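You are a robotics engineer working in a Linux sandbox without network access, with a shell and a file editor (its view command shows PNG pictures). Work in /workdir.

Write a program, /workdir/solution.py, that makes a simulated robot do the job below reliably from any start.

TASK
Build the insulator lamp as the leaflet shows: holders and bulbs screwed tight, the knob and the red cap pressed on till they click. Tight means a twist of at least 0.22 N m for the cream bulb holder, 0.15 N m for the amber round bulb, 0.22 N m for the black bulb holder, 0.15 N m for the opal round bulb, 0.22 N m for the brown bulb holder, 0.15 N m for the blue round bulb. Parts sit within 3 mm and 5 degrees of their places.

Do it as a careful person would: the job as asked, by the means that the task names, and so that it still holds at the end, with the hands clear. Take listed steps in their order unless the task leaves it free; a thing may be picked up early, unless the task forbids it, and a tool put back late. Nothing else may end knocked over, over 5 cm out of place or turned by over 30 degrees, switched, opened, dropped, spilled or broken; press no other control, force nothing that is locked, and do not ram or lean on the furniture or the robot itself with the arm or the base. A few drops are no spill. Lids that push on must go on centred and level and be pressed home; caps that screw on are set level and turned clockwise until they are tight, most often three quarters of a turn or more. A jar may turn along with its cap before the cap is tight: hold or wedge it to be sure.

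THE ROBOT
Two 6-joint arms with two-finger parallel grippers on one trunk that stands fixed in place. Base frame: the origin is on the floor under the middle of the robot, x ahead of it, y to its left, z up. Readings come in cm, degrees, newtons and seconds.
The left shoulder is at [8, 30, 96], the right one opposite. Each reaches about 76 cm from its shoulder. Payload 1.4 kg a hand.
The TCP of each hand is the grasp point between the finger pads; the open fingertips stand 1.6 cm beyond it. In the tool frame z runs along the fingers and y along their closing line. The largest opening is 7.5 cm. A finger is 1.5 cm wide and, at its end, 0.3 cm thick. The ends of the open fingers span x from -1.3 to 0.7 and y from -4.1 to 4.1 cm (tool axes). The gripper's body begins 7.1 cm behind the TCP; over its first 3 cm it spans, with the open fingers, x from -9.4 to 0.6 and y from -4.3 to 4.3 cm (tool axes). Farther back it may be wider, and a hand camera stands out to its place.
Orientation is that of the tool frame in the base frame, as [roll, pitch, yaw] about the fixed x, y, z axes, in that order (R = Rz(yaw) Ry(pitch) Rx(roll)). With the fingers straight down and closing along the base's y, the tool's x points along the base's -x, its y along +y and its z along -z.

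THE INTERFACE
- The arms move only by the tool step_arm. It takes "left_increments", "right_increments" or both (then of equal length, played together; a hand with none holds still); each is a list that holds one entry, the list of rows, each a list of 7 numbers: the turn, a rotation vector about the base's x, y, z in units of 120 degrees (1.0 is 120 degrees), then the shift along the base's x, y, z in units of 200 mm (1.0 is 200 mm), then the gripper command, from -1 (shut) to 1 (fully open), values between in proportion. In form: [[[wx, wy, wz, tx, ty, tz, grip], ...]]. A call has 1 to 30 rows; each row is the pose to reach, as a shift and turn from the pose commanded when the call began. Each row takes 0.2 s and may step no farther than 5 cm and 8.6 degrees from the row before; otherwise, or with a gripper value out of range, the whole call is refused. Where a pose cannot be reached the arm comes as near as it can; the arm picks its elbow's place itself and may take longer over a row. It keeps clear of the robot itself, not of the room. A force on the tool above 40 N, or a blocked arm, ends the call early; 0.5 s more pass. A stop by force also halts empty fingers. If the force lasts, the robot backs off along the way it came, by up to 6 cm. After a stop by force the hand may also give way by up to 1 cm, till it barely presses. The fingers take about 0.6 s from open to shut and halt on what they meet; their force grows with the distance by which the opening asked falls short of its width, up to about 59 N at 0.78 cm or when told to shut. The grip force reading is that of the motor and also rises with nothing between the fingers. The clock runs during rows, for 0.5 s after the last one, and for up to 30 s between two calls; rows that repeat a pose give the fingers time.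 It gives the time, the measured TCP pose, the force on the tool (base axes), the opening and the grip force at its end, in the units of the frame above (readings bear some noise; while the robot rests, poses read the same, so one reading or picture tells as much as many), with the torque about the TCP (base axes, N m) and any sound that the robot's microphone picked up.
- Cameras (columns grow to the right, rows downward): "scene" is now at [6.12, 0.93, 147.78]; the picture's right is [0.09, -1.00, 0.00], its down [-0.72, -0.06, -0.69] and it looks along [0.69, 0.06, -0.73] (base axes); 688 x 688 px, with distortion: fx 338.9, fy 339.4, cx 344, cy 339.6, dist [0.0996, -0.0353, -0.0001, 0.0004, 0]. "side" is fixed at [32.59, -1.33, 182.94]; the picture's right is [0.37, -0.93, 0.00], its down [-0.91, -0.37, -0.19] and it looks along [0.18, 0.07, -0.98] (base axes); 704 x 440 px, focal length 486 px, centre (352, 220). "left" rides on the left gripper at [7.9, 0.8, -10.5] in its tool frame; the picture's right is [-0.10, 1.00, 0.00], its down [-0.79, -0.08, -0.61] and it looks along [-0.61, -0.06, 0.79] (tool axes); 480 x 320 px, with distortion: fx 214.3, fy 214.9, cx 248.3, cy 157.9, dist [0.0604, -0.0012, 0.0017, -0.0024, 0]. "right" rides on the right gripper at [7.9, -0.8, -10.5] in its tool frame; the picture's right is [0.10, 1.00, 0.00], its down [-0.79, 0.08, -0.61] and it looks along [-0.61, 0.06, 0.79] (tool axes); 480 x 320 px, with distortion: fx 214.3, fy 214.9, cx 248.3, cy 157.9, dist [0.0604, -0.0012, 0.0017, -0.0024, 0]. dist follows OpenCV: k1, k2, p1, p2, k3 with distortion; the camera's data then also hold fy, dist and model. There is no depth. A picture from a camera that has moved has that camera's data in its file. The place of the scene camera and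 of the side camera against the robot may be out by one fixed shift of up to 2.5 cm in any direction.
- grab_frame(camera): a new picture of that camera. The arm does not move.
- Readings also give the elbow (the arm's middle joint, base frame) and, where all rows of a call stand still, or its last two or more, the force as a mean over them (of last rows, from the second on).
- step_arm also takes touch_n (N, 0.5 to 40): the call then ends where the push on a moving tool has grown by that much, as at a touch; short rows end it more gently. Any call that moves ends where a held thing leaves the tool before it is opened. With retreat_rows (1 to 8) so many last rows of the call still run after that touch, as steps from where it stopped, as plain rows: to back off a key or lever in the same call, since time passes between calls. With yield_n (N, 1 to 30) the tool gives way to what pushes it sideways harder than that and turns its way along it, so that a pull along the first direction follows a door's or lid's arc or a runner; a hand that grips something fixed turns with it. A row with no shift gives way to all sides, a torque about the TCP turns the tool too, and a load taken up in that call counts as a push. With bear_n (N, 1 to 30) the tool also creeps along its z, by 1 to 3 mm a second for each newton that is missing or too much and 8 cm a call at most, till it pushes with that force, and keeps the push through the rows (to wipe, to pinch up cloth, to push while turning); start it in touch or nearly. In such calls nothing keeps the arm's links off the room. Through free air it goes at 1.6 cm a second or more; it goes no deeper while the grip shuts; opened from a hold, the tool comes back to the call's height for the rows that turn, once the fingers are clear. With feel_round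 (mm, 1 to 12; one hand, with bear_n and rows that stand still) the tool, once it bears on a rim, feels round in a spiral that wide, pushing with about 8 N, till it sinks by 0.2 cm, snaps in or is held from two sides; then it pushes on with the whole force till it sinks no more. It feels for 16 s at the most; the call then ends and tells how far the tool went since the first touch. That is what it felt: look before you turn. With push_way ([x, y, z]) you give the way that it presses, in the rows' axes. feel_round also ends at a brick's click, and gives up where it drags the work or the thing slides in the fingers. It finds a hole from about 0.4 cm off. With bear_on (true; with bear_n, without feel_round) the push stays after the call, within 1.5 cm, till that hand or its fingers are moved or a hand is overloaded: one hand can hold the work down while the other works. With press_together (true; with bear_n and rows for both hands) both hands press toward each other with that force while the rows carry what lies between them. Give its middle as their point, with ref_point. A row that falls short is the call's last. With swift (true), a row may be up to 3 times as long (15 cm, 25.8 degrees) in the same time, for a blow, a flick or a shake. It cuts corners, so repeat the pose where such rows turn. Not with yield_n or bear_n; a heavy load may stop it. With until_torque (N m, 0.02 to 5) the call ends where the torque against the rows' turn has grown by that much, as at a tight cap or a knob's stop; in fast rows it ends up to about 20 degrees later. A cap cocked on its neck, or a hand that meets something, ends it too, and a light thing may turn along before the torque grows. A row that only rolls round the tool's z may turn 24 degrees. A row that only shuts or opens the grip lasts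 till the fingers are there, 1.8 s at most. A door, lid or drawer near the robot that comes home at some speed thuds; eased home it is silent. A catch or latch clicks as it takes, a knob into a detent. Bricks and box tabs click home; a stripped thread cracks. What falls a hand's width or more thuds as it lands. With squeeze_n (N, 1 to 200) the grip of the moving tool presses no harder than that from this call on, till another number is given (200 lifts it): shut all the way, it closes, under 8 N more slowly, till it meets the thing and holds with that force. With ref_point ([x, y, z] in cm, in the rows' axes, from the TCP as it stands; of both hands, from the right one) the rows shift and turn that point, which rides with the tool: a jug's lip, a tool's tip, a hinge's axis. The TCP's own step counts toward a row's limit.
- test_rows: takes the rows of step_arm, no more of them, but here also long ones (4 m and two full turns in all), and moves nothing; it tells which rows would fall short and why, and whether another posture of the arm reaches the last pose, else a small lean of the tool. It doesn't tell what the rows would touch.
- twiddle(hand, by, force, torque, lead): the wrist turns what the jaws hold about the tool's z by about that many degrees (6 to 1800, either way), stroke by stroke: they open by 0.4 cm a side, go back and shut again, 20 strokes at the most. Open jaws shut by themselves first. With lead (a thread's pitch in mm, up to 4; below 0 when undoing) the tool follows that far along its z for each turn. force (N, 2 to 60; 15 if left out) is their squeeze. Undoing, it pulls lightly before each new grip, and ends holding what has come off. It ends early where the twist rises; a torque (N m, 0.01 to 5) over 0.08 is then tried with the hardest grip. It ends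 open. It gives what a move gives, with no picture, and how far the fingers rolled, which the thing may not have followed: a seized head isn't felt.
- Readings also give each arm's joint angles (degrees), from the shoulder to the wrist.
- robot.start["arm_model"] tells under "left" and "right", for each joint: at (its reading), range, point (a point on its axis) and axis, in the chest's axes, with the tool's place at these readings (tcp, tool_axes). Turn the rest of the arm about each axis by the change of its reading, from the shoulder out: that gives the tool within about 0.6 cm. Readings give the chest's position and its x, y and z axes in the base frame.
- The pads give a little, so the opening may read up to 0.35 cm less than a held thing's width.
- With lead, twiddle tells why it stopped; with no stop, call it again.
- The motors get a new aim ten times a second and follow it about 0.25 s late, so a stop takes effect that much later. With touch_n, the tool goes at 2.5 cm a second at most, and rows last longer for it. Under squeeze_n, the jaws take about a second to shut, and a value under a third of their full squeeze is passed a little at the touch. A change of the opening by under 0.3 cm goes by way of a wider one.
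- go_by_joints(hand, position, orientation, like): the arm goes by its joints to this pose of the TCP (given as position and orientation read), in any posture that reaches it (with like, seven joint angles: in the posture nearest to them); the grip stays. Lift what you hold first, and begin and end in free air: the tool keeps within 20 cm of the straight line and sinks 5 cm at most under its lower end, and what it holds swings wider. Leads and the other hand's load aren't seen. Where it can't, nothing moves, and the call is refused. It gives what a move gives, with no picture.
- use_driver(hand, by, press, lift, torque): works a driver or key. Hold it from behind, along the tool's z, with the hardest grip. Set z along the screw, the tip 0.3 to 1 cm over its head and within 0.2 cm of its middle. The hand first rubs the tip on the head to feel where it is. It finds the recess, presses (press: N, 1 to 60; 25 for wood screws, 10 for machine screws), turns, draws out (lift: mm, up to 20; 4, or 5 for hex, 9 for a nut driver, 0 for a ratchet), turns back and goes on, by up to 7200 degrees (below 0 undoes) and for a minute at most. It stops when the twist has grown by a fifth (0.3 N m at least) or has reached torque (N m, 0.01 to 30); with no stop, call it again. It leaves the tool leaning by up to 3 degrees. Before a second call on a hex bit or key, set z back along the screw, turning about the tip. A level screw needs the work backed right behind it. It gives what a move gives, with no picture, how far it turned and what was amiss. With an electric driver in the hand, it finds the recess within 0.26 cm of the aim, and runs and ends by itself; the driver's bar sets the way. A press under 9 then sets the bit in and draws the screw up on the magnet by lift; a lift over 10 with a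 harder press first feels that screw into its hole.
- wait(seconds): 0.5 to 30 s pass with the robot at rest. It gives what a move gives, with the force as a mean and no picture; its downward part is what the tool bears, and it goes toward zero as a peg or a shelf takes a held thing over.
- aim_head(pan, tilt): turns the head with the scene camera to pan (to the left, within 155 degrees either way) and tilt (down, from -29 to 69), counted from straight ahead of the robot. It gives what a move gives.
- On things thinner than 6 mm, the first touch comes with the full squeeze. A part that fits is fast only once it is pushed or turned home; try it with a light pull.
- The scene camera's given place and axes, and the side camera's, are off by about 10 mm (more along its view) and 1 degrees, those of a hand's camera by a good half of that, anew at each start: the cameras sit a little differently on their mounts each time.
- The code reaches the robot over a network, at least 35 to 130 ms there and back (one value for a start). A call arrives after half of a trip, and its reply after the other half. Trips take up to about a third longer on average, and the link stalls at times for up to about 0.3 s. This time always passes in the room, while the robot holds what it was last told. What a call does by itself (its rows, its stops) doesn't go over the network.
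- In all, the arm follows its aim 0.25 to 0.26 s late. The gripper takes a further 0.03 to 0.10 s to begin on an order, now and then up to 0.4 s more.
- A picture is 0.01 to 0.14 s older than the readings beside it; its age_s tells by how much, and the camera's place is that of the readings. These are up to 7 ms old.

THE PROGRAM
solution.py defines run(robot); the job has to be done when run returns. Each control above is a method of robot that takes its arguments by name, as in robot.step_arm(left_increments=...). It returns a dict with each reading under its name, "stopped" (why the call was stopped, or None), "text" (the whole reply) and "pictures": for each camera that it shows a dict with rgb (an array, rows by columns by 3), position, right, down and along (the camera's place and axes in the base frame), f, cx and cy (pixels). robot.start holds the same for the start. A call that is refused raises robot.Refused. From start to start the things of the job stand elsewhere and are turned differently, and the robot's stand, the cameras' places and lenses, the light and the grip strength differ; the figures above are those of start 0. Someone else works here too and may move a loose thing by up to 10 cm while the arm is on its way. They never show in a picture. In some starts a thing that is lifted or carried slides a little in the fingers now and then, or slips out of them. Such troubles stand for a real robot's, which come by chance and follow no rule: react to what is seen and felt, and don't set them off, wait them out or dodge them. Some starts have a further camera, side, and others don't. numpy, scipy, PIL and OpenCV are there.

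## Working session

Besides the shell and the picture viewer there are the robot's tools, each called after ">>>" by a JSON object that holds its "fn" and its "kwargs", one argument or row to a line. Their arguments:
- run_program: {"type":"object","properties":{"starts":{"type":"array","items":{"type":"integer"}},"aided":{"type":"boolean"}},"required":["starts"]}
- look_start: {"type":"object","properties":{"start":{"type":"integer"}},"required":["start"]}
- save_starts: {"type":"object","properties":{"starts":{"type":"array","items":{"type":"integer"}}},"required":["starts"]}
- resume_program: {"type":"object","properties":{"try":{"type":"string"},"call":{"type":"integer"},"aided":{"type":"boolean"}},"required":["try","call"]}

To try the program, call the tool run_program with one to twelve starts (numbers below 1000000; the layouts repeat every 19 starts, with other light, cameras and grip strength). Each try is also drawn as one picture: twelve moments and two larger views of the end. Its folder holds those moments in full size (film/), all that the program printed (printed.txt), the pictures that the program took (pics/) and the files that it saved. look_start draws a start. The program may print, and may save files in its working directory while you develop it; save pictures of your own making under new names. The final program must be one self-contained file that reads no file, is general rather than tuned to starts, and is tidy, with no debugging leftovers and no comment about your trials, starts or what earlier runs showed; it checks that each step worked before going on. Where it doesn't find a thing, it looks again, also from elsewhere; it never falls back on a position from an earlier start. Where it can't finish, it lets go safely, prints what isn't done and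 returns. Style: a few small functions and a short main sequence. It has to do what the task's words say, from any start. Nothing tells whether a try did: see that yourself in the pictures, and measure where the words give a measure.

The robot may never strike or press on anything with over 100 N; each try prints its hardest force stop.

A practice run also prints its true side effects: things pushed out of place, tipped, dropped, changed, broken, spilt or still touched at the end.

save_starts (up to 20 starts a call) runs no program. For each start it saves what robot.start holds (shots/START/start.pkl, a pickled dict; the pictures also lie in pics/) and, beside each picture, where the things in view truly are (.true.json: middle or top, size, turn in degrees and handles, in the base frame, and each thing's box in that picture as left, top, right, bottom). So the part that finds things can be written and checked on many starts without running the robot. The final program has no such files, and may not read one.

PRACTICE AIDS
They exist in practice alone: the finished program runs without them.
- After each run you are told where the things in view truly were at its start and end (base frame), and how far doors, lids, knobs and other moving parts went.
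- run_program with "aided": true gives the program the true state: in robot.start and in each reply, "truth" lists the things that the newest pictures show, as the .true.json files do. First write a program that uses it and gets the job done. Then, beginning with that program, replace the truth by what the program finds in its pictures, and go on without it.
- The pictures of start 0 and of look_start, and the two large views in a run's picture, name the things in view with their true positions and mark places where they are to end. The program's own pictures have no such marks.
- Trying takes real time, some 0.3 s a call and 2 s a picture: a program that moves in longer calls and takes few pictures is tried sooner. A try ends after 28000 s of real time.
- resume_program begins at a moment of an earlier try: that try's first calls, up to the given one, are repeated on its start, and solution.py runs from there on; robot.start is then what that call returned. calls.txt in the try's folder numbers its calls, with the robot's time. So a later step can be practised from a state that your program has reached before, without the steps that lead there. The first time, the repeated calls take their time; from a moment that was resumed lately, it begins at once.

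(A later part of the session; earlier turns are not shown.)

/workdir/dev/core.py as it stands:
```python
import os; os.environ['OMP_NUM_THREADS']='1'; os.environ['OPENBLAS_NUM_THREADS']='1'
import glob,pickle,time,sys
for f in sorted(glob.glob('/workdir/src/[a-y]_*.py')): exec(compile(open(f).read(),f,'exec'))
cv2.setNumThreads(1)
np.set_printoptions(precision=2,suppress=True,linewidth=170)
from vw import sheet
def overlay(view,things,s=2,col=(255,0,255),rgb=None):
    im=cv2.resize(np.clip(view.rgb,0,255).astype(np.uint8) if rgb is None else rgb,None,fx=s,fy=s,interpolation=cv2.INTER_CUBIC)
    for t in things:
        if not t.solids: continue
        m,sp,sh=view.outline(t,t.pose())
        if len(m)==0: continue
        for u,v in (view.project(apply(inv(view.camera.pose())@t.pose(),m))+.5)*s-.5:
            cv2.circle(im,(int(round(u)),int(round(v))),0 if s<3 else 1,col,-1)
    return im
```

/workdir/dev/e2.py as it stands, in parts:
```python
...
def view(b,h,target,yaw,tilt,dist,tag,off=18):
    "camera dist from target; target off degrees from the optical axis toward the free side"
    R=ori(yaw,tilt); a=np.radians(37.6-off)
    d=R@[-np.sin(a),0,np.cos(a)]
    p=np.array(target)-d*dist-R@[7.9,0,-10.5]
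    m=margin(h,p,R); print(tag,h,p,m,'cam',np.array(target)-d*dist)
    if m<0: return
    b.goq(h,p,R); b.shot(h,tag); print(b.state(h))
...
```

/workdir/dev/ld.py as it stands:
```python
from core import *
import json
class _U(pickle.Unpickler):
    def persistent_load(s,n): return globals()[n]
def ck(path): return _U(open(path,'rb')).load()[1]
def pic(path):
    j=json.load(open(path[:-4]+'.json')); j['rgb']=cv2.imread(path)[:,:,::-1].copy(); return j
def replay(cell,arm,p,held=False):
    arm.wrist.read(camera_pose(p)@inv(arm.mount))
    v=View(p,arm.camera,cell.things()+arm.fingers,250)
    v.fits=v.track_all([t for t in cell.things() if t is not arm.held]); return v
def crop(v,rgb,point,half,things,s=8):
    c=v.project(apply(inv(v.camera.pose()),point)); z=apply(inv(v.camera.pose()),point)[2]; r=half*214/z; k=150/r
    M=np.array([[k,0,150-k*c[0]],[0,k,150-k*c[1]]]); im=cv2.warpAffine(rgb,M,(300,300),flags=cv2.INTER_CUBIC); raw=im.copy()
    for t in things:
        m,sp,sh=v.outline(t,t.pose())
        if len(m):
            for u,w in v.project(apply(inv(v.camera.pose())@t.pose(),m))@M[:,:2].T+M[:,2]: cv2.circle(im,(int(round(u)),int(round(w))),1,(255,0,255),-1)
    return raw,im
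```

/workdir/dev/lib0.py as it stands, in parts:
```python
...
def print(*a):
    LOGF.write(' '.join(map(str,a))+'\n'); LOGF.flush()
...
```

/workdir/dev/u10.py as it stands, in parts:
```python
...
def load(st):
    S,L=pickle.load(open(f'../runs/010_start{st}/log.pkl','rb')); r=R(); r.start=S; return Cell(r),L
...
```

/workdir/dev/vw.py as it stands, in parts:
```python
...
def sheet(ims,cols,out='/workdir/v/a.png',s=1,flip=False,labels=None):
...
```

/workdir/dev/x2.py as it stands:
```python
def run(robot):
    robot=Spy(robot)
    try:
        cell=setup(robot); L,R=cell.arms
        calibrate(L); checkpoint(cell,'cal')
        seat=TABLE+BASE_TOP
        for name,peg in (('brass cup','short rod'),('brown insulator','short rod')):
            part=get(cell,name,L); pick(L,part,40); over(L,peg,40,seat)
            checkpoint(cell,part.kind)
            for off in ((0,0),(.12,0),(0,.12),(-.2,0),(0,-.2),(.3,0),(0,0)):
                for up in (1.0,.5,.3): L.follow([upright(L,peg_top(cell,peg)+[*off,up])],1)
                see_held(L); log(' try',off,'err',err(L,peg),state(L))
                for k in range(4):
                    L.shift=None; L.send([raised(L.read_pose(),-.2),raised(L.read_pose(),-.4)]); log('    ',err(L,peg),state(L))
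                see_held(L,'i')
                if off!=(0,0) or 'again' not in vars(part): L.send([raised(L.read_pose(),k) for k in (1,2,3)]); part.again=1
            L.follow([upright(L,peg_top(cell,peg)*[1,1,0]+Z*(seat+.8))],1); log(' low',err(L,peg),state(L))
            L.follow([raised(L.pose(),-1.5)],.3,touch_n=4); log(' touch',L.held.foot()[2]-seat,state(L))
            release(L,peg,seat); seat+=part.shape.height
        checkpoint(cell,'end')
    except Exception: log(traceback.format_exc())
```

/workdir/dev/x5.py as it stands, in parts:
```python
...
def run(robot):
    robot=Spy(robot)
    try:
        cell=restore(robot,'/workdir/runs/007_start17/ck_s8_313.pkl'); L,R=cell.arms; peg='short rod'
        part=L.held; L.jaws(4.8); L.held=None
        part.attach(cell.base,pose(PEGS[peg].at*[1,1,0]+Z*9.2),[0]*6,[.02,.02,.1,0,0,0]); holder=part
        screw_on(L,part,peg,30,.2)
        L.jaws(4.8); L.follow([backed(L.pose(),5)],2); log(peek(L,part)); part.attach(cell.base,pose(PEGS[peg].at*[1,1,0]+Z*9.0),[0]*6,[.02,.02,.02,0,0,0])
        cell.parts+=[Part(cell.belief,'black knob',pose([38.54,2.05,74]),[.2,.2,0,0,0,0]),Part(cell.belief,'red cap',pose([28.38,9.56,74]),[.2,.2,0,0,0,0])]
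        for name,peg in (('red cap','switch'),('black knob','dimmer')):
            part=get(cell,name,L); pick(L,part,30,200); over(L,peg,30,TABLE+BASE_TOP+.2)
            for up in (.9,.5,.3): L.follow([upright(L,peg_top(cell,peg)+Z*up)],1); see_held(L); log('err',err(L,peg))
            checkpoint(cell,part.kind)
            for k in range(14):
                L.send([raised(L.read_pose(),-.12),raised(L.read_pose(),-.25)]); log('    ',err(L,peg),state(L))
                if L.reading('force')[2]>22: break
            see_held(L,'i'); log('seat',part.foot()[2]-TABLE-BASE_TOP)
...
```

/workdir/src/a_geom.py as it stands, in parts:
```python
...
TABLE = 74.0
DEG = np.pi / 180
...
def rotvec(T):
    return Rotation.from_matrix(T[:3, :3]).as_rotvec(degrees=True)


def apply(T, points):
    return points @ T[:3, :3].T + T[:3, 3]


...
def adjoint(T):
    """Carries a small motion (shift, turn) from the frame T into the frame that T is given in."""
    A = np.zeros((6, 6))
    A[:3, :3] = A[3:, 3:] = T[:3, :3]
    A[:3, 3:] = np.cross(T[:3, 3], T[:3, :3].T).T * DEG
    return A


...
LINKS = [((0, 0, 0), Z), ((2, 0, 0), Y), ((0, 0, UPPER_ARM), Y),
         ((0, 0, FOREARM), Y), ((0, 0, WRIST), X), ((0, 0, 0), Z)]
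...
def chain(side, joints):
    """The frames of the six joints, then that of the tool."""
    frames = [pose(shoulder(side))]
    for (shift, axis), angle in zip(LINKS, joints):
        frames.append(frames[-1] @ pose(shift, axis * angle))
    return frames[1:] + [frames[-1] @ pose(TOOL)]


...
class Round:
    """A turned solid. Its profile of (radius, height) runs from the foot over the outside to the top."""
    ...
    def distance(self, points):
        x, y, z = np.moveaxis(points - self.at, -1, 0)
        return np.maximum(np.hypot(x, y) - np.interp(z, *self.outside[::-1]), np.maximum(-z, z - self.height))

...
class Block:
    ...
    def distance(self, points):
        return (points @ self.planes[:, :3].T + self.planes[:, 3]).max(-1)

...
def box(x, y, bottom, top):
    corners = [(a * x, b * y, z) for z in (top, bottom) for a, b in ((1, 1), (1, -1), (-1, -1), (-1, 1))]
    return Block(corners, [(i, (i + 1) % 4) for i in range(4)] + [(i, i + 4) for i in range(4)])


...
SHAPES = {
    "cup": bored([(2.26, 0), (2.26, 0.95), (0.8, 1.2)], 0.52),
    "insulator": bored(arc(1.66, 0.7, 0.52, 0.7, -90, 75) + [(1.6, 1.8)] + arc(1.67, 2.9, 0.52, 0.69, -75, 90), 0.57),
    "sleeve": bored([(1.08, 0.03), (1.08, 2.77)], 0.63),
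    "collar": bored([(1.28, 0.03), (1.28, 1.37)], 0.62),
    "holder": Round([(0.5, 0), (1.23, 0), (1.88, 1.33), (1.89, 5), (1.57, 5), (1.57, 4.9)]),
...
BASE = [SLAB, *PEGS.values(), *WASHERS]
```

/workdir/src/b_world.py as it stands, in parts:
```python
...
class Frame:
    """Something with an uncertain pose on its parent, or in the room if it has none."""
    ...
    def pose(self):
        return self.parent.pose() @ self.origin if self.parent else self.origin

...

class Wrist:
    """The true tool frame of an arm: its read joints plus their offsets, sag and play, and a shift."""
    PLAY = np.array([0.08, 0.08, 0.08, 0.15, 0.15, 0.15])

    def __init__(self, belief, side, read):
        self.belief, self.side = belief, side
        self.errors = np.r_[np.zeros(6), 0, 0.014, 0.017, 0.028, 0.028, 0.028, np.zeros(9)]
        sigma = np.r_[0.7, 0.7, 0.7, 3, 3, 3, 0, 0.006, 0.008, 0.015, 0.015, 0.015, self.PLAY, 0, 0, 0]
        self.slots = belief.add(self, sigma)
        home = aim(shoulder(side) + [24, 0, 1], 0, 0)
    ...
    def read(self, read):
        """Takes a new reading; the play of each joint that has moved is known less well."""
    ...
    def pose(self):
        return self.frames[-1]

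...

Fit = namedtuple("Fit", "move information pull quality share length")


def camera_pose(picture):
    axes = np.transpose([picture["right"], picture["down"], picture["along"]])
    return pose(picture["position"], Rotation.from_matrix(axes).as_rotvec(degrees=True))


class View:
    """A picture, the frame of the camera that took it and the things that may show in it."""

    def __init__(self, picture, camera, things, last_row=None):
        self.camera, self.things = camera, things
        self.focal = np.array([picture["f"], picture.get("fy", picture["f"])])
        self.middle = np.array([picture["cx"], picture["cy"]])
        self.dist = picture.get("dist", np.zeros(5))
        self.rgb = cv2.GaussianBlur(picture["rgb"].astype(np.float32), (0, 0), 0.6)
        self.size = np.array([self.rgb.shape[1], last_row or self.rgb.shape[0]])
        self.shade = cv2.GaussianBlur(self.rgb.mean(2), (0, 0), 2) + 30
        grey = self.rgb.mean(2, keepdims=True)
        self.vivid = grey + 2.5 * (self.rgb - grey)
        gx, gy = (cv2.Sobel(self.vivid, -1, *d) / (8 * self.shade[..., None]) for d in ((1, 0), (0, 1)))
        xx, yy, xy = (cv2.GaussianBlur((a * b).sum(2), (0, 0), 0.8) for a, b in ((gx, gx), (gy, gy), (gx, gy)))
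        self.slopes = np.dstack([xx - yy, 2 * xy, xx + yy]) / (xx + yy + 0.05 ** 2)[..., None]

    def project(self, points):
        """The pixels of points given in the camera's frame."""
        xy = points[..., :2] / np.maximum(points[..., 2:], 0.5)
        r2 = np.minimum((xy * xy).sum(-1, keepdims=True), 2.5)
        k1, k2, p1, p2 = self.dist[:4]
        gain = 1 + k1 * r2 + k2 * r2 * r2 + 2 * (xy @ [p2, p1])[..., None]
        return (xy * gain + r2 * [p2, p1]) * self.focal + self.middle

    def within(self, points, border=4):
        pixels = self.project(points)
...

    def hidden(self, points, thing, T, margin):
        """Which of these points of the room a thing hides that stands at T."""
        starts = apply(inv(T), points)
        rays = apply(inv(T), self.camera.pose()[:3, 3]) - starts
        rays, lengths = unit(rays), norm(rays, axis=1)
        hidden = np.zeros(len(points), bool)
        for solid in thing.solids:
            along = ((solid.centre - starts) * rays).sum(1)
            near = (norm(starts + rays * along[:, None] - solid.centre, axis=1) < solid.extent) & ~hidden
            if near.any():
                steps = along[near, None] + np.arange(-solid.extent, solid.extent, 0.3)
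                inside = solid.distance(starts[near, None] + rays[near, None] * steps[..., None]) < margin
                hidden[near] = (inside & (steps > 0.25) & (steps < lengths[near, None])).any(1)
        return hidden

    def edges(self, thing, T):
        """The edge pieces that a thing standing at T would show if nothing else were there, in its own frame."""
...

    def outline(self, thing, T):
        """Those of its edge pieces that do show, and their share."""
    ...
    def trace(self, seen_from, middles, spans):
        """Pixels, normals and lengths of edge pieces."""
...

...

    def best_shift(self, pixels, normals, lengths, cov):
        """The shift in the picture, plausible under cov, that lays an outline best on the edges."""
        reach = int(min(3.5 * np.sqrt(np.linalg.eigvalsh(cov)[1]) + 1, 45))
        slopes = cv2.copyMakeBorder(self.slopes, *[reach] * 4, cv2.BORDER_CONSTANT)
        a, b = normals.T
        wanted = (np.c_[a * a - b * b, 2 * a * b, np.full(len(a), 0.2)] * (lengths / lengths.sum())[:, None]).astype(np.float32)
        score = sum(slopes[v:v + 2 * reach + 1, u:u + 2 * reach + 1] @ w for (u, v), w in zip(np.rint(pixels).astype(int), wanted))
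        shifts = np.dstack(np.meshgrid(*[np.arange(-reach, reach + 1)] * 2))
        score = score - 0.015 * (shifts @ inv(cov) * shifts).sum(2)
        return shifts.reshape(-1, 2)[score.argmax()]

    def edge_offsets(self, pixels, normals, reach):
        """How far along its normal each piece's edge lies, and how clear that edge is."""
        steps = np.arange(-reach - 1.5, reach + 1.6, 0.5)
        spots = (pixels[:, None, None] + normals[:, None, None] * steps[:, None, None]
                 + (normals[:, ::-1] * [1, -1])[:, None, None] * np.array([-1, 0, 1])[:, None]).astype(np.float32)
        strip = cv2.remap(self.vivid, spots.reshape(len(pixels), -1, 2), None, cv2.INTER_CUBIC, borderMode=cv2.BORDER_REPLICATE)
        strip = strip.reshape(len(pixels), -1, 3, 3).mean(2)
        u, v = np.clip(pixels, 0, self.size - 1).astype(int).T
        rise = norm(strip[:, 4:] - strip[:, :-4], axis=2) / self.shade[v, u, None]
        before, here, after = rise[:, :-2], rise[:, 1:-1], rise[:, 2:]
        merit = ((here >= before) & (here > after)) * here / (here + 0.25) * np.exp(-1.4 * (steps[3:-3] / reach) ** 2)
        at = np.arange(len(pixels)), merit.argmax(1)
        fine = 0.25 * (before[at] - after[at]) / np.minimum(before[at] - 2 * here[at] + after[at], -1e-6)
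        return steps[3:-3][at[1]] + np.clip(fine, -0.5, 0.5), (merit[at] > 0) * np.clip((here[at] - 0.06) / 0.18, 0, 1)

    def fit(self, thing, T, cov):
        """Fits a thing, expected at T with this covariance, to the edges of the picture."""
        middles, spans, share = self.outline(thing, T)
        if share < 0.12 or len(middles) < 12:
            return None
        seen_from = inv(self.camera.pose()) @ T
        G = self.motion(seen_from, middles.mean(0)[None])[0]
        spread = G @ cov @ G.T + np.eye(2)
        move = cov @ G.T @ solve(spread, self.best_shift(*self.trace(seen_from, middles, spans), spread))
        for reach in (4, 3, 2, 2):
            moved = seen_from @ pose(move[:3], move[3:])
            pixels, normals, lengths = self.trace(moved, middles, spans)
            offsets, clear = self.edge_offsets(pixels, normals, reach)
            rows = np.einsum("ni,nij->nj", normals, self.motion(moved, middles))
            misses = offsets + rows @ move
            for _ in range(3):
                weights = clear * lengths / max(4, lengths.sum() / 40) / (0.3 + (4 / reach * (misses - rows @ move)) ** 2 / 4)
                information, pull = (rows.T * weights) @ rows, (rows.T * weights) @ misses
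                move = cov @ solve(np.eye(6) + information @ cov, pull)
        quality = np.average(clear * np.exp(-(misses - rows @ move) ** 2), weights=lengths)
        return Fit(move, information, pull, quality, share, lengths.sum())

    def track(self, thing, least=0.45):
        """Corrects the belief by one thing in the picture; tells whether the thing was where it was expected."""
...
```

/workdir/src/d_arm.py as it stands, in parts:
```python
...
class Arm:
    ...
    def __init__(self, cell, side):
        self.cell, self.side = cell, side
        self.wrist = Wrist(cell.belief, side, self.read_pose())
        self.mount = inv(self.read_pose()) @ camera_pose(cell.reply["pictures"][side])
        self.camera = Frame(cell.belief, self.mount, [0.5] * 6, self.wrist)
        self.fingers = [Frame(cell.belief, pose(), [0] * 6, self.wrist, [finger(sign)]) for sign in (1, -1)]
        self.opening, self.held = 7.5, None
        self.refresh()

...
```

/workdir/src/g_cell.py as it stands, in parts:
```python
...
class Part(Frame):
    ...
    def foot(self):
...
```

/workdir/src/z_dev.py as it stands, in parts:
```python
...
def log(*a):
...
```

```bash
cd /workdir && python - <<'EOF'
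s=open('src/b_world.py').read()
s=s.replace('''        self.slopes = np.dstack([xx - yy, 2 * xy, xx + yy]) / (xx + yy + 0.05 ** 2)[..., None]
''','''        self.slopes = padded(np.dstack([xx - yy, 2 * xy, xx + yy]) / (xx + yy + 0.05 ** 2)[..., None])
''')
s=s.replace('''class View:
''','''def padded(image):
    return cv2.copyMakeBorder(image, *[MARGIN] * 4, cv2.BORDER_CONSTANT)


def windows(image, pixels, reach):
    """The squares of a padded image round these pixels."""
    return [image[v - reach:v + reach + 1, u - reach:u + reach + 1] for u, v in np.rint(pixels).astype(int) + MARGIN]


class View:
''')
s=s.replace('''Fit = namedtuple("Fit", "move information pull quality share length")
''','''Fit = namedtuple("Fit", "move information pull quality share length pixels")
MARGIN = 45
''')
i=s.index('    def best_shift('); j=s.index('    def edge_offsets(')
s=s[:i]+'''    def overlap(self, pixels, normals, lengths, reach):
        """How well an outline lies on the picture's edges, for every shift within reach."""
        a, b = normals.T
        wanted = np.float32(np.c_[a * a - b * b, 2 * a * b, np.full(len(a), 0.2)] * (lengths / lengths.sum())[:, None])
        return sum(window @ w for window, w in zip(windows(self.slopes, pixels, reach), wanted))

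    def best_shift(self, pixels, normals, lengths, cov):
        """The shift in the picture, plausible under cov, that lays an outline best on the edges."""
        reach = int(min(3.5 * np.sqrt(np.linalg.eigvalsh(cov)[1]) + 1, MARGIN))
        shifts = np.dstack(np.meshgrid(*[np.arange(-reach, reach + 1)] * 2))
        score = self.overlap(pixels, normals, lengths, reach) - 0.015 * (shifts @ inv(cov) * shifts).sum(2)
        return shifts.reshape(-1, 2)[score.argmax()]

'''+s[j:]
s=s.replace("return Fit(move, information, pull, quality, share, lengths.sum())","return Fit(move, information, pull, quality, share, lengths.sum(), pixels)")
s=s.replace('''    def hidden(self, points, thing''','''    def sample(self, image, points):
        """The values of an image at a grid of points of the room."""
        return cv2.remap(image, np.float32(self.project(apply(inv(self.camera.pose()), points))), None, cv2.INTER_LINEAR)

    def points_at(self, pixels, height):
        """The points of the room at this height that show at these pixels."""
        rays = np.c_[(pixels - self.middle) / self.focal, np.ones(len(pixels))]
        for _ in range(4):
            rays[:, :2] += 0.85 * (pixels - self.project(rays)) / self.focal
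        T = self.camera.pose()
        rays = rays @ T[:3, :3].T
        return T[:3, 3] + rays * (height - T[2, 3]) / np.minimum(rays[:, 2:], -1e-3)

    def covered(self, points):
        return np.any([self.hidden(points, thing, thing.pose(), 0.4) for thing in self.things] + [np.zeros(len(points))], axis=0)

    def balance(self, spots):
        """Gives each pixel its redness, blueness and brightness against the table, which is bare at these spots."""
        spots = spots[self.within(apply(inv(self.camera.pose()), spots))]
        spots = spots[::len(spots) // 150 + 1]
        spots = spots[~self.covered(spots)]
        if len(spots) > 12:
            self.camera.table_colour = np.median(self.sample(self.rgb, spots[None])[0], axis=0)
        red, green, blue = cv2.split(np.log((self.rgb + 12) / (self.camera.table_colour + 12)))
        self.tint = np.dstack([red - green, blue - green, (red + green + blue) / 3])

    def hidden(self, points, thing''')
s=s.replace('''class Wrist:
''','''class Camera(Frame):
    table_colour = np.float32([172, 142, 110])


class Wrist:
''')
open('src/b_world.py','w').write(s)
s=open('src/a_geom.py').read()
s+='''RACK = [box(2.9, 10.5, 0, 3)] + [Round([(1.6, 3), (1.42, 3), (1.42, 2.9)], (0, y, 0)) for y in (-7, 0, 7)]
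'''
open('src/a_geom.py','w').write(s)
s=open('src/d_arm.py').read()
s=s.replace("self.camera = Frame(cell.belief","self.camera = Camera(cell.belief")
open('src/d_arm.py','w').write(s)
EOF
cat > src/c_find.py <<'EOF'


# ---------------------------------------------------------------- finding things

# Redness, blueness and brightness against the table, then how widely each of them varies.
COLOURS = {
    "red cap": (0.6, 0.1, -0.45, 0.2, 0.15, 0.35),
    "black knob": (-0.13, 0.24, -0.85, 0.08, 0.1, 0.4),
    "brass cup": (-0.02, -0.27, 0.2, 0.11, 0.22, 0.45),
    "brown insulator": (0.06, 0.15, -0.3, 0.11, 0.11, 0.5),
    "white insulator": (-0.15, 0.21, 0.45, 0.07, 0.08, 0.35),
    "green insulator": (-0.41, 0.07, -0.12, 0.15, 0.1, 0.5),
    "copper sleeve": (0.34, -0.19, -0.47, 0.14, 0.15, 0.4),
    "steel collar": (-0.12, 0.17, 0.2, 0.06, 0.08, 0.4),
    "cream holder": (-0.08, 0.01, 0.0, 0.06, 0.09, 0.4),
    "black holder": (-0.03, 0.07, -1.1, 0.09, 0.13, 0.35),
    "brown holder": (0.28, -0.15, -0.72, 0.09, 0.11, 0.35),
    "amber bulb": (0.26, -0.52, -0.22, 0.09, 0.22, 0.25),
    "opal bulb": (-0.13, 0.22, 0.38, 0.06, 0.07, 0.25),
    "blue bulb": (-0.5, 0.55, -0.12, 0.15, 0.13, 0.3),
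}
CELLS = np.dstack([*np.mgrid[12:94, -66:67], np.full((82, 133), TABLE)])
Model = namedtuple("Model", "solids")


def likeness(name, tint):
    mean, spread = np.reshape(np.float32(COLOURS[name]), (2, 3))
    return np.exp(-np.square((tint - mean) / spread).sum(-1) / 6)


def interior(pixels):
    """Some pixels within an outline."""
    centre = (pixels.max(0) + pixels.min(0) + 2 * pixels.mean(0)) / 4
    some = pixels[::len(pixels) // 24 + 1]
    return centre + (some - centre) * np.resize([0.8, 0.65, 0.45], len(some))[:, None]


def merit(view, name, fit):
    """How well a fit shows the part of this name, by its edges and its colour."""
    u, v = np.clip(interior(fit.pixels), 0, view.size - 1).astype(int).T
    return fit.quality * np.sqrt(likeness(name, np.median(view.tint[v, u], axis=0)))


class Bench:
    """The table in cells of 1 cm: where its top is, where that is bare, and how far off what stands at its back is."""

    def __init__(self, view):
        redness, blueness, brightness = cv2.split(view.sample(view.tint, CELLS))
        wooden = (abs(redness) < 0.1) & (abs(blueness) < 0.12)
        covered = view.covered(CELLS.reshape(-1, 3)).reshape(wooden.shape)
        foreign = cv2.blur(np.float32(~wooden & ~covered), (7, 7)) > 0.55
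        begun = np.maximum.accumulate(cv2.erode(np.uint8(~foreign), np.ones((7, 1)), anchor=(0, 0)) > 0)
        beyond = np.maximum.accumulate(foreign & begun)
        self.top = begun & ~beyond
        self.bare = self.top & (wooden & (brightness > -0.7) | covered)
        self.to_back = self.distance_to(beyond) - self.distance_to(~beyond) - 1
        self.off_top = self.distance_to(self.top)

    @staticmethod
    def distance_to(mask):
        return cv2.distanceTransform(np.uint8(~mask), cv2.DIST_L2, 5)

    @staticmethod
    def at(grid, points):
        i, j = np.clip(np.rint(points - CELLS[0, 0])[..., :2], 0, np.array(grid.shape) - 1).astype(int).T
        return grid[i, j]


def placements(view, image, pattern, height):
    """The poses on the table at which a pattern, a function of x and y, best matches an image at this height."""
    grid = cv2.resize(CELLS, None, fx=2, fy=2) + Z * height
    plan, (x, y) = view.sample(image, grid), np.mgrid[-40:41, -40:41] / 2
    found = []
    for yaw in range(0, 180, 4):
        c, s = np.cos(yaw * DEG), np.sin(yaw * DEG)
        values = pattern(c * x + s * y, c * y - s * x)
        kernel = np.nan_to_num(values - np.nanmean(values))
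        score = cv2.filter2D(plan, -1, np.float32(kernel / abs(kernel).sum()), borderType=cv2.BORDER_REPLICATE)
        found.append((score.max(), yaw, *grid.reshape(-1, 3)[score.argmax(), :2]))
    return [pose([x, y, TABLE], Z * yaw) for _, yaw, x, y in sorted(found, reverse=True)[:3]]


def best_fit(view, solids, poses):
    """The quality and pose of the best fit of a model near one of these poses."""
    cov = np.diag(np.square([0.7, 0.7, 0, 0, 0, 3]))
    fits = [(view.fit(Model(solids), T, cov), T) for T in poses]
    return max([(fit.quality, T @ pose(fit.move[:3], fit.move[3:])) for fit, T in fits if fit] + [(0, None)], key=lambda each: each[0])


def find_base(view):
    def pattern(x, y):
        outside = np.maximum(abs(x) - 6.3, abs(y) - 15.5)
        return np.where(outside < 2, outside < 0, np.nan)

    poses = placements(view, np.clip(view.tint[..., 0], 0, 0.15), pattern, 3)
    return best_fit(view, BASE, [T @ pose(turn=Z * turn) for T in poses for turn in (0, 180)])


def find_rack(view):
    def pattern(x, y):
        to_hole = np.hypot(x, np.minimum(abs(y), abs(abs(y) - 7)))
        return np.where((abs(x) < 2.6) & (abs(y) < 10), to_hole < 1.3, np.nan)

    return best_fit(view, RACK, placements(view, np.clip(-view.tint[..., 2], 0.2, 0.9), pattern, 3))


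def scan(view, name, stance, allowed, most=6):
    """Searches a picture, tile by tile, for a part that rests as stance gives; lists merits and poses."""
    model, reach = Model([SHAPES[name.split()[-1]]]), 12
    centre = apply(stance, model.solids[0].centre)
    colour = likeness(name, view.tint)
    tiles = np.mgrid[reach:view.size[0]:2 * reach, reach:view.size[1]:2 * reach].reshape(2, -1).T
    promising = cv2.dilate(cv2.blur(colour, (5, 5)), np.ones((3 * reach, 3 * reach)))[tiles[:, 1], tiles[:, 0]] > 0.35
    colour, back, found = padded(colour), inv(view.camera.pose()), []
    for tile, point in zip(tiles[promising], view.points_at(tiles[promising], TABLE + centre[2])):
        if not allowed(point, 6):
            continue
        T = pose(point - centre) @ stance
        middles, spans = view.edges(model, T)
        shown = np.nonzero(view.within(apply(back @ T, middles), -20))[0]
        if len(shown) > 0.5 * len(middles):
            shown = shown[::len(shown) // 60 + 1]
            pixels, normals, lengths = view.trace(back @ T, middles[shown], spans[shown])
            score = view.overlap(pixels, normals, lengths, reach) + 0.7 * np.mean(windows(colour, interior(pixels), reach), axis=0)
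            shift = np.array(np.unravel_index(score.argmax(), score.shape))[::-1] - reach
            point = view.points_at((tile + shift)[None], TABLE + centre[2])[0]
            if allowed(point, 0):
                found.append((score.max(), *point))
    points = []
    for _, *point in sorted(found, reverse=True):
        if len(points) < most and all(norm(other - point) > 1 for other in points):
            points.append(np.array(point))
    return [each for point in points for each in refine(view, name, pose(point - centre) @ stance)]


def refine(view, name, T):
    """Fits a part that rests on the table near T; lists its merit and pose if enough of it shows."""
    along = adjoint(inv(T) @ pose(T[:3, 3]))
    cov = along @ np.diag(np.square([0.35, 0.35, 0, 0, 0, 10 * (abs(T[2, 2]) < 0.99)])) @ along.T
    fit = view.fit(Model([SHAPES[name.split()[-1]]]), T, cov)
    if fit and fit.share > 0.5:
        yield merit(view, name, fit) * min(1, 0.5 + 0.6 * fit.share), T @ pose(fit.move[:3], fit.move[3:])
EOF
cat > dev/u13.py <<'EOF'
from u10 import *
import collections
def short(n): return n.replace(' bulb holder',' holder').replace(' round','')
ims=[]
for st in map(int,sys.argv[1:]):
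    cell,L=load(st); l=L[0]; B=cell.belief; t0=time.time()
    cam=Camera(B,camera_pose(l['pic']),[1.6,1.6,1.8,.8,.8,.8]); v=View(l['pic'],cam,[])
    v.balance(CELLS[26:50,36:96].reshape(-1,3))
    q,T=find_base(v); qr,Tr=find_rack(v)
    base=Frame(B,T,[3,3,0,0,0,3],solids=BASE); rack=Frame(B,Tr,[3,3,0,0,0,3],solids=RACK); v.things=[base,rack]; v.track(base); fr=v.track(rack)
    tb=[t for t in l['truth'] if 'base' in t['name']][0]
    off=base.pose()[:2,3]-tb['centre'][:2]
    print(st,'base %.2f'%q,off,rotvec(base.pose())[2].round(1),tb['yaw']+90,'rack %.2f %.2f'%(qr,fr.quality),rack.pose()[:2,3],rotvec(rack.pose())[2].round(1),'%.1fs'%(time.time()-t0))
    bench=Bench(v); allowed=lambda p,slack:bench.at(bench.off_top,p)<=1+slack and all(t.solids[0].distance(apply(inv(t.pose()),p*[1,1,0]+Z*76))>.5-slack for t in v.things)
    im=overlay(v,v.things,2)
    out=[]
    for n in COLOURS:
        c=sorted(scan(v,n,pose(),allowed),key=lambda e:-e[0]); tt=[np.array(t['centre'][:2])+off for t in l['truth'] if short(t['name'])==n]
        ok=[any(norm(T[:2,3]-p)<2 for p in tt) for m,T in c]
        out.append(n+' '+' '.join(('%.2f' if o else '(%.2f)')%m for (m,T),o in list(zip(c,ok))[:max(len(tt),1)+1]))
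        if not tt and c:
            f=v.fit(Model([SHAPES[n.split()[-1]]]),c[0][1],np.zeros((6,6))); u,w=interior(f.pixels).astype(int).T; out[-1]+=str(np.median(v.tint[w,u],0))+str(c[0][1][:2,3]-off)
    print('  ',' | '.join(out),'%.1fs'%(time.time()-t0))
    m=np.dstack([bench.top*120+bench.bare*135,bench.top*120+bench.bare*135,(bench.to_back<0)*255]).astype(np.uint8)[::-1,::-1]
    ims+=[im[380:940,150:1350:1][::1][::2,::2],cv2.resize(m,None,fx=3,fy=3,interpolation=cv2.INTER_NEAREST)]
sheet(ims,2,out=f'/workdir/v/a{sys.argv[1]}.png')
EOF
cd dev; python u13.py 19 20 21 22 23 > /tmp/o1 2>&1 & python u13.py 24 25 26 27 28 > /tmp/o2 2>&1; wait; cat /tmp/o1 /tmp/o2
```

```text
19 base 0.61 [-0.57  0.01] -0.9 0.0 rack 0.59 0.78 [ 61.71 -19.34] 179.2 0.8s
   red cap (0.92) (0.56)[ 0.62  0.04 -0.47][46.47 -8.93] | black knob (0.82) (0.35)[-0.13  0.24 -0.26][42.77 27.1 ] | brass cup 0.75 0.70 0.63 (0.46) | brown insulator 0.74 (0.40) | white insulator 0.65 0.61 (0.55) | green insulator 0.82 0.78 | copper sleeve 0.84 (0.29) | steel collar 0.80 (0.50) | cream holder 0.53 (0.36) | black holder 0.67 (0.47) | brown holder 0.61 (0.23) | amber bulb 0.89 0.86 | opal bulb 0.85 (0.66) | blue bulb 0.88 (0.28) 5.7s
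20 base 0.73 [-0.02 -0.22] -179.5 181.0 rack 0.72 0.74 [ 42.48 -29.48] -0.6 0.7s
   red cap (0.76) (0.59)[ 0.37  0.16 -0.01][36.19  4.48] | black knob (0.86) (0.46)[-0.16  0.25 -0.43][27.24 15.07] | brass cup 0.82 0.68 0.56 (0.48) | brown insulator 0.79 (0.34) | white insulator 0.68 0.67 0.66 | green insulator 0.80 (0.41) | copper sleeve 0.79 (0.34) | steel collar 0.85 (0.43) | cream holder 0.44 (0.35) | black holder 0.61 (0.52) | brown holder 0.57 0.57 | amber bulb 0.85 0.85 | opal bulb 0.87 (0.53) | blue bulb 0.85 0.19 5.5s
21 base 0.75 [-1.29  0.21] -4.3 -4.0 rack 0.73 0.73 [ 51.35 -19.03] -0.5 0.8s
   red cap (0.86) (0.42)[ 0.63  0.05 -0.59][ 34.55 -10.46] | black knob (0.88) (0.37)[-0.12  0.22 -0.38][36.74 35.38] | brass cup 0.66 0.63 0.58 (0.45) | brown insulator 0.73 (0.35) | white insulator 0.65 0.57 0.56 | green insulator 0.80 0.77 | copper sleeve 0.62 0.38 | steel collar 0.79 (0.51) | cream holder 0.59 (0.37) | black holder 0.52 (0.38) | brown holder 0.59 (0.12) | amber bulb 0.85 0.83 | opal bulb 0.81 (0.59) | blue bulb 0.87 (0.14) 5.3s
22 base 0.83 [1.51 0.84] -0.0 0.0 rack 0.76 0.79 [ 49.32 -18.47] 0.2 0.7s
   red cap (0.65) (0.40)[0.33 0.14 0.15][26.56 28.46] | black knob (0.97) (0.45)[-0.11  0.21 -0.76][ 41.81 -11.48] | brass cup 0.78 0.73 0.51 (0.48) | brown insulator 0.75 (0.62) | white insulator 0.61 0.56 (0.52) | green insulator 0.87 (0.36) | copper sleeve 0.65 0.39 | steel collar 0.80 (0.44) | cream holder 0.60 (0.36) | black holder 0.65 (0.42) | brown holder 0.53 (0.36) | amber bulb 0.86 (0.22) | opal bulb 0.90 (0.63) | blue bulb 0.88 (0.25) 5.1s
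23 base 0.27 [ 24.8  -10.74] -41.8 -7.0 rack 0.66 0.75 [ 45.37 -20.58] 178.6 0.8s
   red cap (0.94) (0.43)[ 0.49  0.12 -0.37][10.27 12.23] | black knob (0.95) (0.44)[-0.14  0.22 -0.72][12.2   1.14] | brass cup (0.82) (0.81) (0.72) (0.71) | brown insulator (0.59) (0.35) | white insulator (0.64) (0.62) 0.62 | green insulator (0.68) (0.36) | copper sleeve (0.56) (0.46) | steel collar (0.75) (0.53) | cream holder (0.52) (0.34) | black holder (0.61) (0.46) | brown holder (0.19) (0.17) | amber bulb (0.87) (0.28) | opal bulb (0.82) (0.52) | blue bulb (0.89) (0.29) 6.0s
24 base 0.78 [-0.25  0.18] -0.7 -1.0 rack 0.78 0.76 [ 57.69 -29.16] 0.2 0.9s
   red cap (0.85) (0.49)[ 0.76  0.01 -0.56][ 48.21 -40.49] | black knob (0.84) (0.53)[-0.11  0.19 -0.36][41.12 31.43] | brass cup 0.80 0.72 0.56 (0.49) | brown insulator 0.79 0.62 | white insulator 0.64 0.59 (0.52) | green insulator 0.74 (0.34) | copper sleeve 0.79 (0.41) | steel collar 0.81 (0.70) | cream holder 0.73 (0.42) | black holder 0.67 (0.48) | brown holder 0.69 (0.26) | amber bulb 0.84 0.83 | opal bulb 0.88 0.86 | blue bulb 0.89 (0.38) 5.4s
25 base 0.86 [1.07 0.34] -14.9 -15.0 rack 0.79 0.80 [ 63.88 -18.99] -0.0 0.8s
   red cap (0.62) (0.24)[0.26 0.13 0.08][51.49 27.94] | black knob (0.92) (0.64)[-0.09  0.16 -0.87][ 43.88 -15.74] | brass cup 0.70 0.61 0.49 (0.48) | brown insulator 0.74 (0.40) | white insulator 0.63 0.61 (0.53) | green insulator 0.76 (0.64) | copper sleeve 0.65 (0.40) | steel collar 0.83 (0.49) | cream holder 0.52 (0.42) | black holder 0.70 (0.43) | brown holder 0.57 0.55 | amber bulb 0.84 0.83 | opal bulb 0.88 (0.64) | blue bulb 0.83 0.33 5.7s
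26 base 0.86 [-0.67 -0.46] -5.5 -5.0 rack 0.74 0.76 [ 51.74 -34.78] 179.5 0.7s
   red cap (0.90) (0.25)[ 0.67  0.02 -0.47][32.86 -1.81] | black knob (0.88) (0.65)[-0.13  0.22 -0.43][30.89 15.01] | brass cup 0.78 0.71 0.68 (0.50) | brown insulator 0.83 (0.36) | white insulator 0.68 0.59 (0.54) | green insulator 0.83 0.83 | copper sleeve 0.71 (0.26) | steel collar 0.72 (0.53) | cream holder 0.48 (0.41) | black holder 0.70 (0.44) | brown holder 0.51 0.51 | amber bulb 0.84 0.81 | opal bulb 0.87 (0.58) | blue bulb 0.86 0.83 5.3s
27 base 0.32 [ 25.45 -12.86] 0.8 0.0 rack 0.65 0.81 [ 56.56 -16.43] 0.1 1.0s
   red cap (0.91) (0.61)[ 0.57  0.04 -0.37][14.75 10.09] | black knob (0.85) (0.53)[-0.12  0.21 -0.33][17.32 30.54] | brass cup (0.73) (0.68) (0.58) (0.48) | brown insulator (0.77) (0.50) | white insulator (0.62) (0.61) (0.59) | green insulator (0.67) (0.39) | copper sleeve (0.82) (0.43) | steel collar (0.80) (0.68) | cream holder (0.58) (0.42) | black holder (0.57) (0.52) | brown holder (0.61) (0.26) | amber bulb (0.86) (0.32) | opal bulb (0.90) (0.50) | blue bulb (0.86) (0.10) 6.0s
28 base 0.64 [ 0.09 -0.98] -0.2 0.0 rack 0.69 0.76 [ 42.84 -30.28] -0.1 0.6s
   red cap (0.73) (0.59)[ 0.85  0.05 -0.8 ][ 22.64 -25.66] | black knob (0.82) (0.81)[-0.14  0.26 -0.42][24.72  8.74] | brass cup 0.83 0.83 0.62 (0.47) | brown insulator 0.86 (0.49) | white insulator 0.78 0.65 (0.49) | green insulator 0.88 (0.46) | copper sleeve 0.68 (0.40) | steel collar 0.83 (0.42) | cream holder 0.43 (0.36) | black holder (0.56) 0.52 | brown holder 0.42 0.41 | amber bulb 0.86 (0.22) | opal bulb 0.92 (0.56) | blue bulb 0.80 0.79 6.3s
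```

```bash
cd /workdir/dev && cat > u14.py <<'EOF'
from ld import *
import re,ast
cell=ck('../runs/009_start17/ck_knob_416.pkl'); L=cell.arms[0]
q=L.wrist.joints; fr=np.array(chain('left',q)); ax=np.array([F[:3,:3]@a for F,(_,a) in zip(fr,LINKS)])
tip=L.held.foot(); Jv=np.cross(ax,tip-fr[:6,:3,3]).T/100
print(q)
for kp in ([80,80,80,10,10,10],[80,80,80,40,10,10],[80,80,80,20,20,10]):
    C=Jv@np.diag(1/np.array(kp))@Jv.T*100
    F=np.array([-3.5,1.5,7.5]); print(kp,'tip moves against command',C@F,'turn',ax.T@(Jv.T@F/kp)/DEG)
EOF
python u14.py; sed -n '462,476p' ../runs/009_start17/calls.txt | cut -c1-420
```

```text
[-27.43  35.67  85.53  28.22   0.82  -1.48]
[80, 80, 80, 10, 10, 10] tip moves against command [ 0.09 -0.34  1.66] turn [-0.85 -0.6  -0.25]
[80, 80, 80, 40, 10, 10] tip moves against command [ 0.58 -0.59  1.85] turn [-1.43 -1.71 -0.25]
[80, 80, 80, 20, 20, 10] tip moves against command [ 0.45 -0.43  1.78] turn [-1.05 -1.44 -0.12]
462 509.2 s step_arm
463 513.7 s step_arm
464 514.6 s step_arm
465 514.7 s grab_frame
466 516.4 s step_arm
467 521.7 s step_arm
468 521.8 s grab_frame
469 522.9 s step_arm
470 527.3 s step_arm
471 528.3 s step_arm
472 528.4 s grab_frame
473 530.0 s step_arm
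474 534.5 s step_arm
475 534.7 s grab_frame
476 535.7 s step_arm
```

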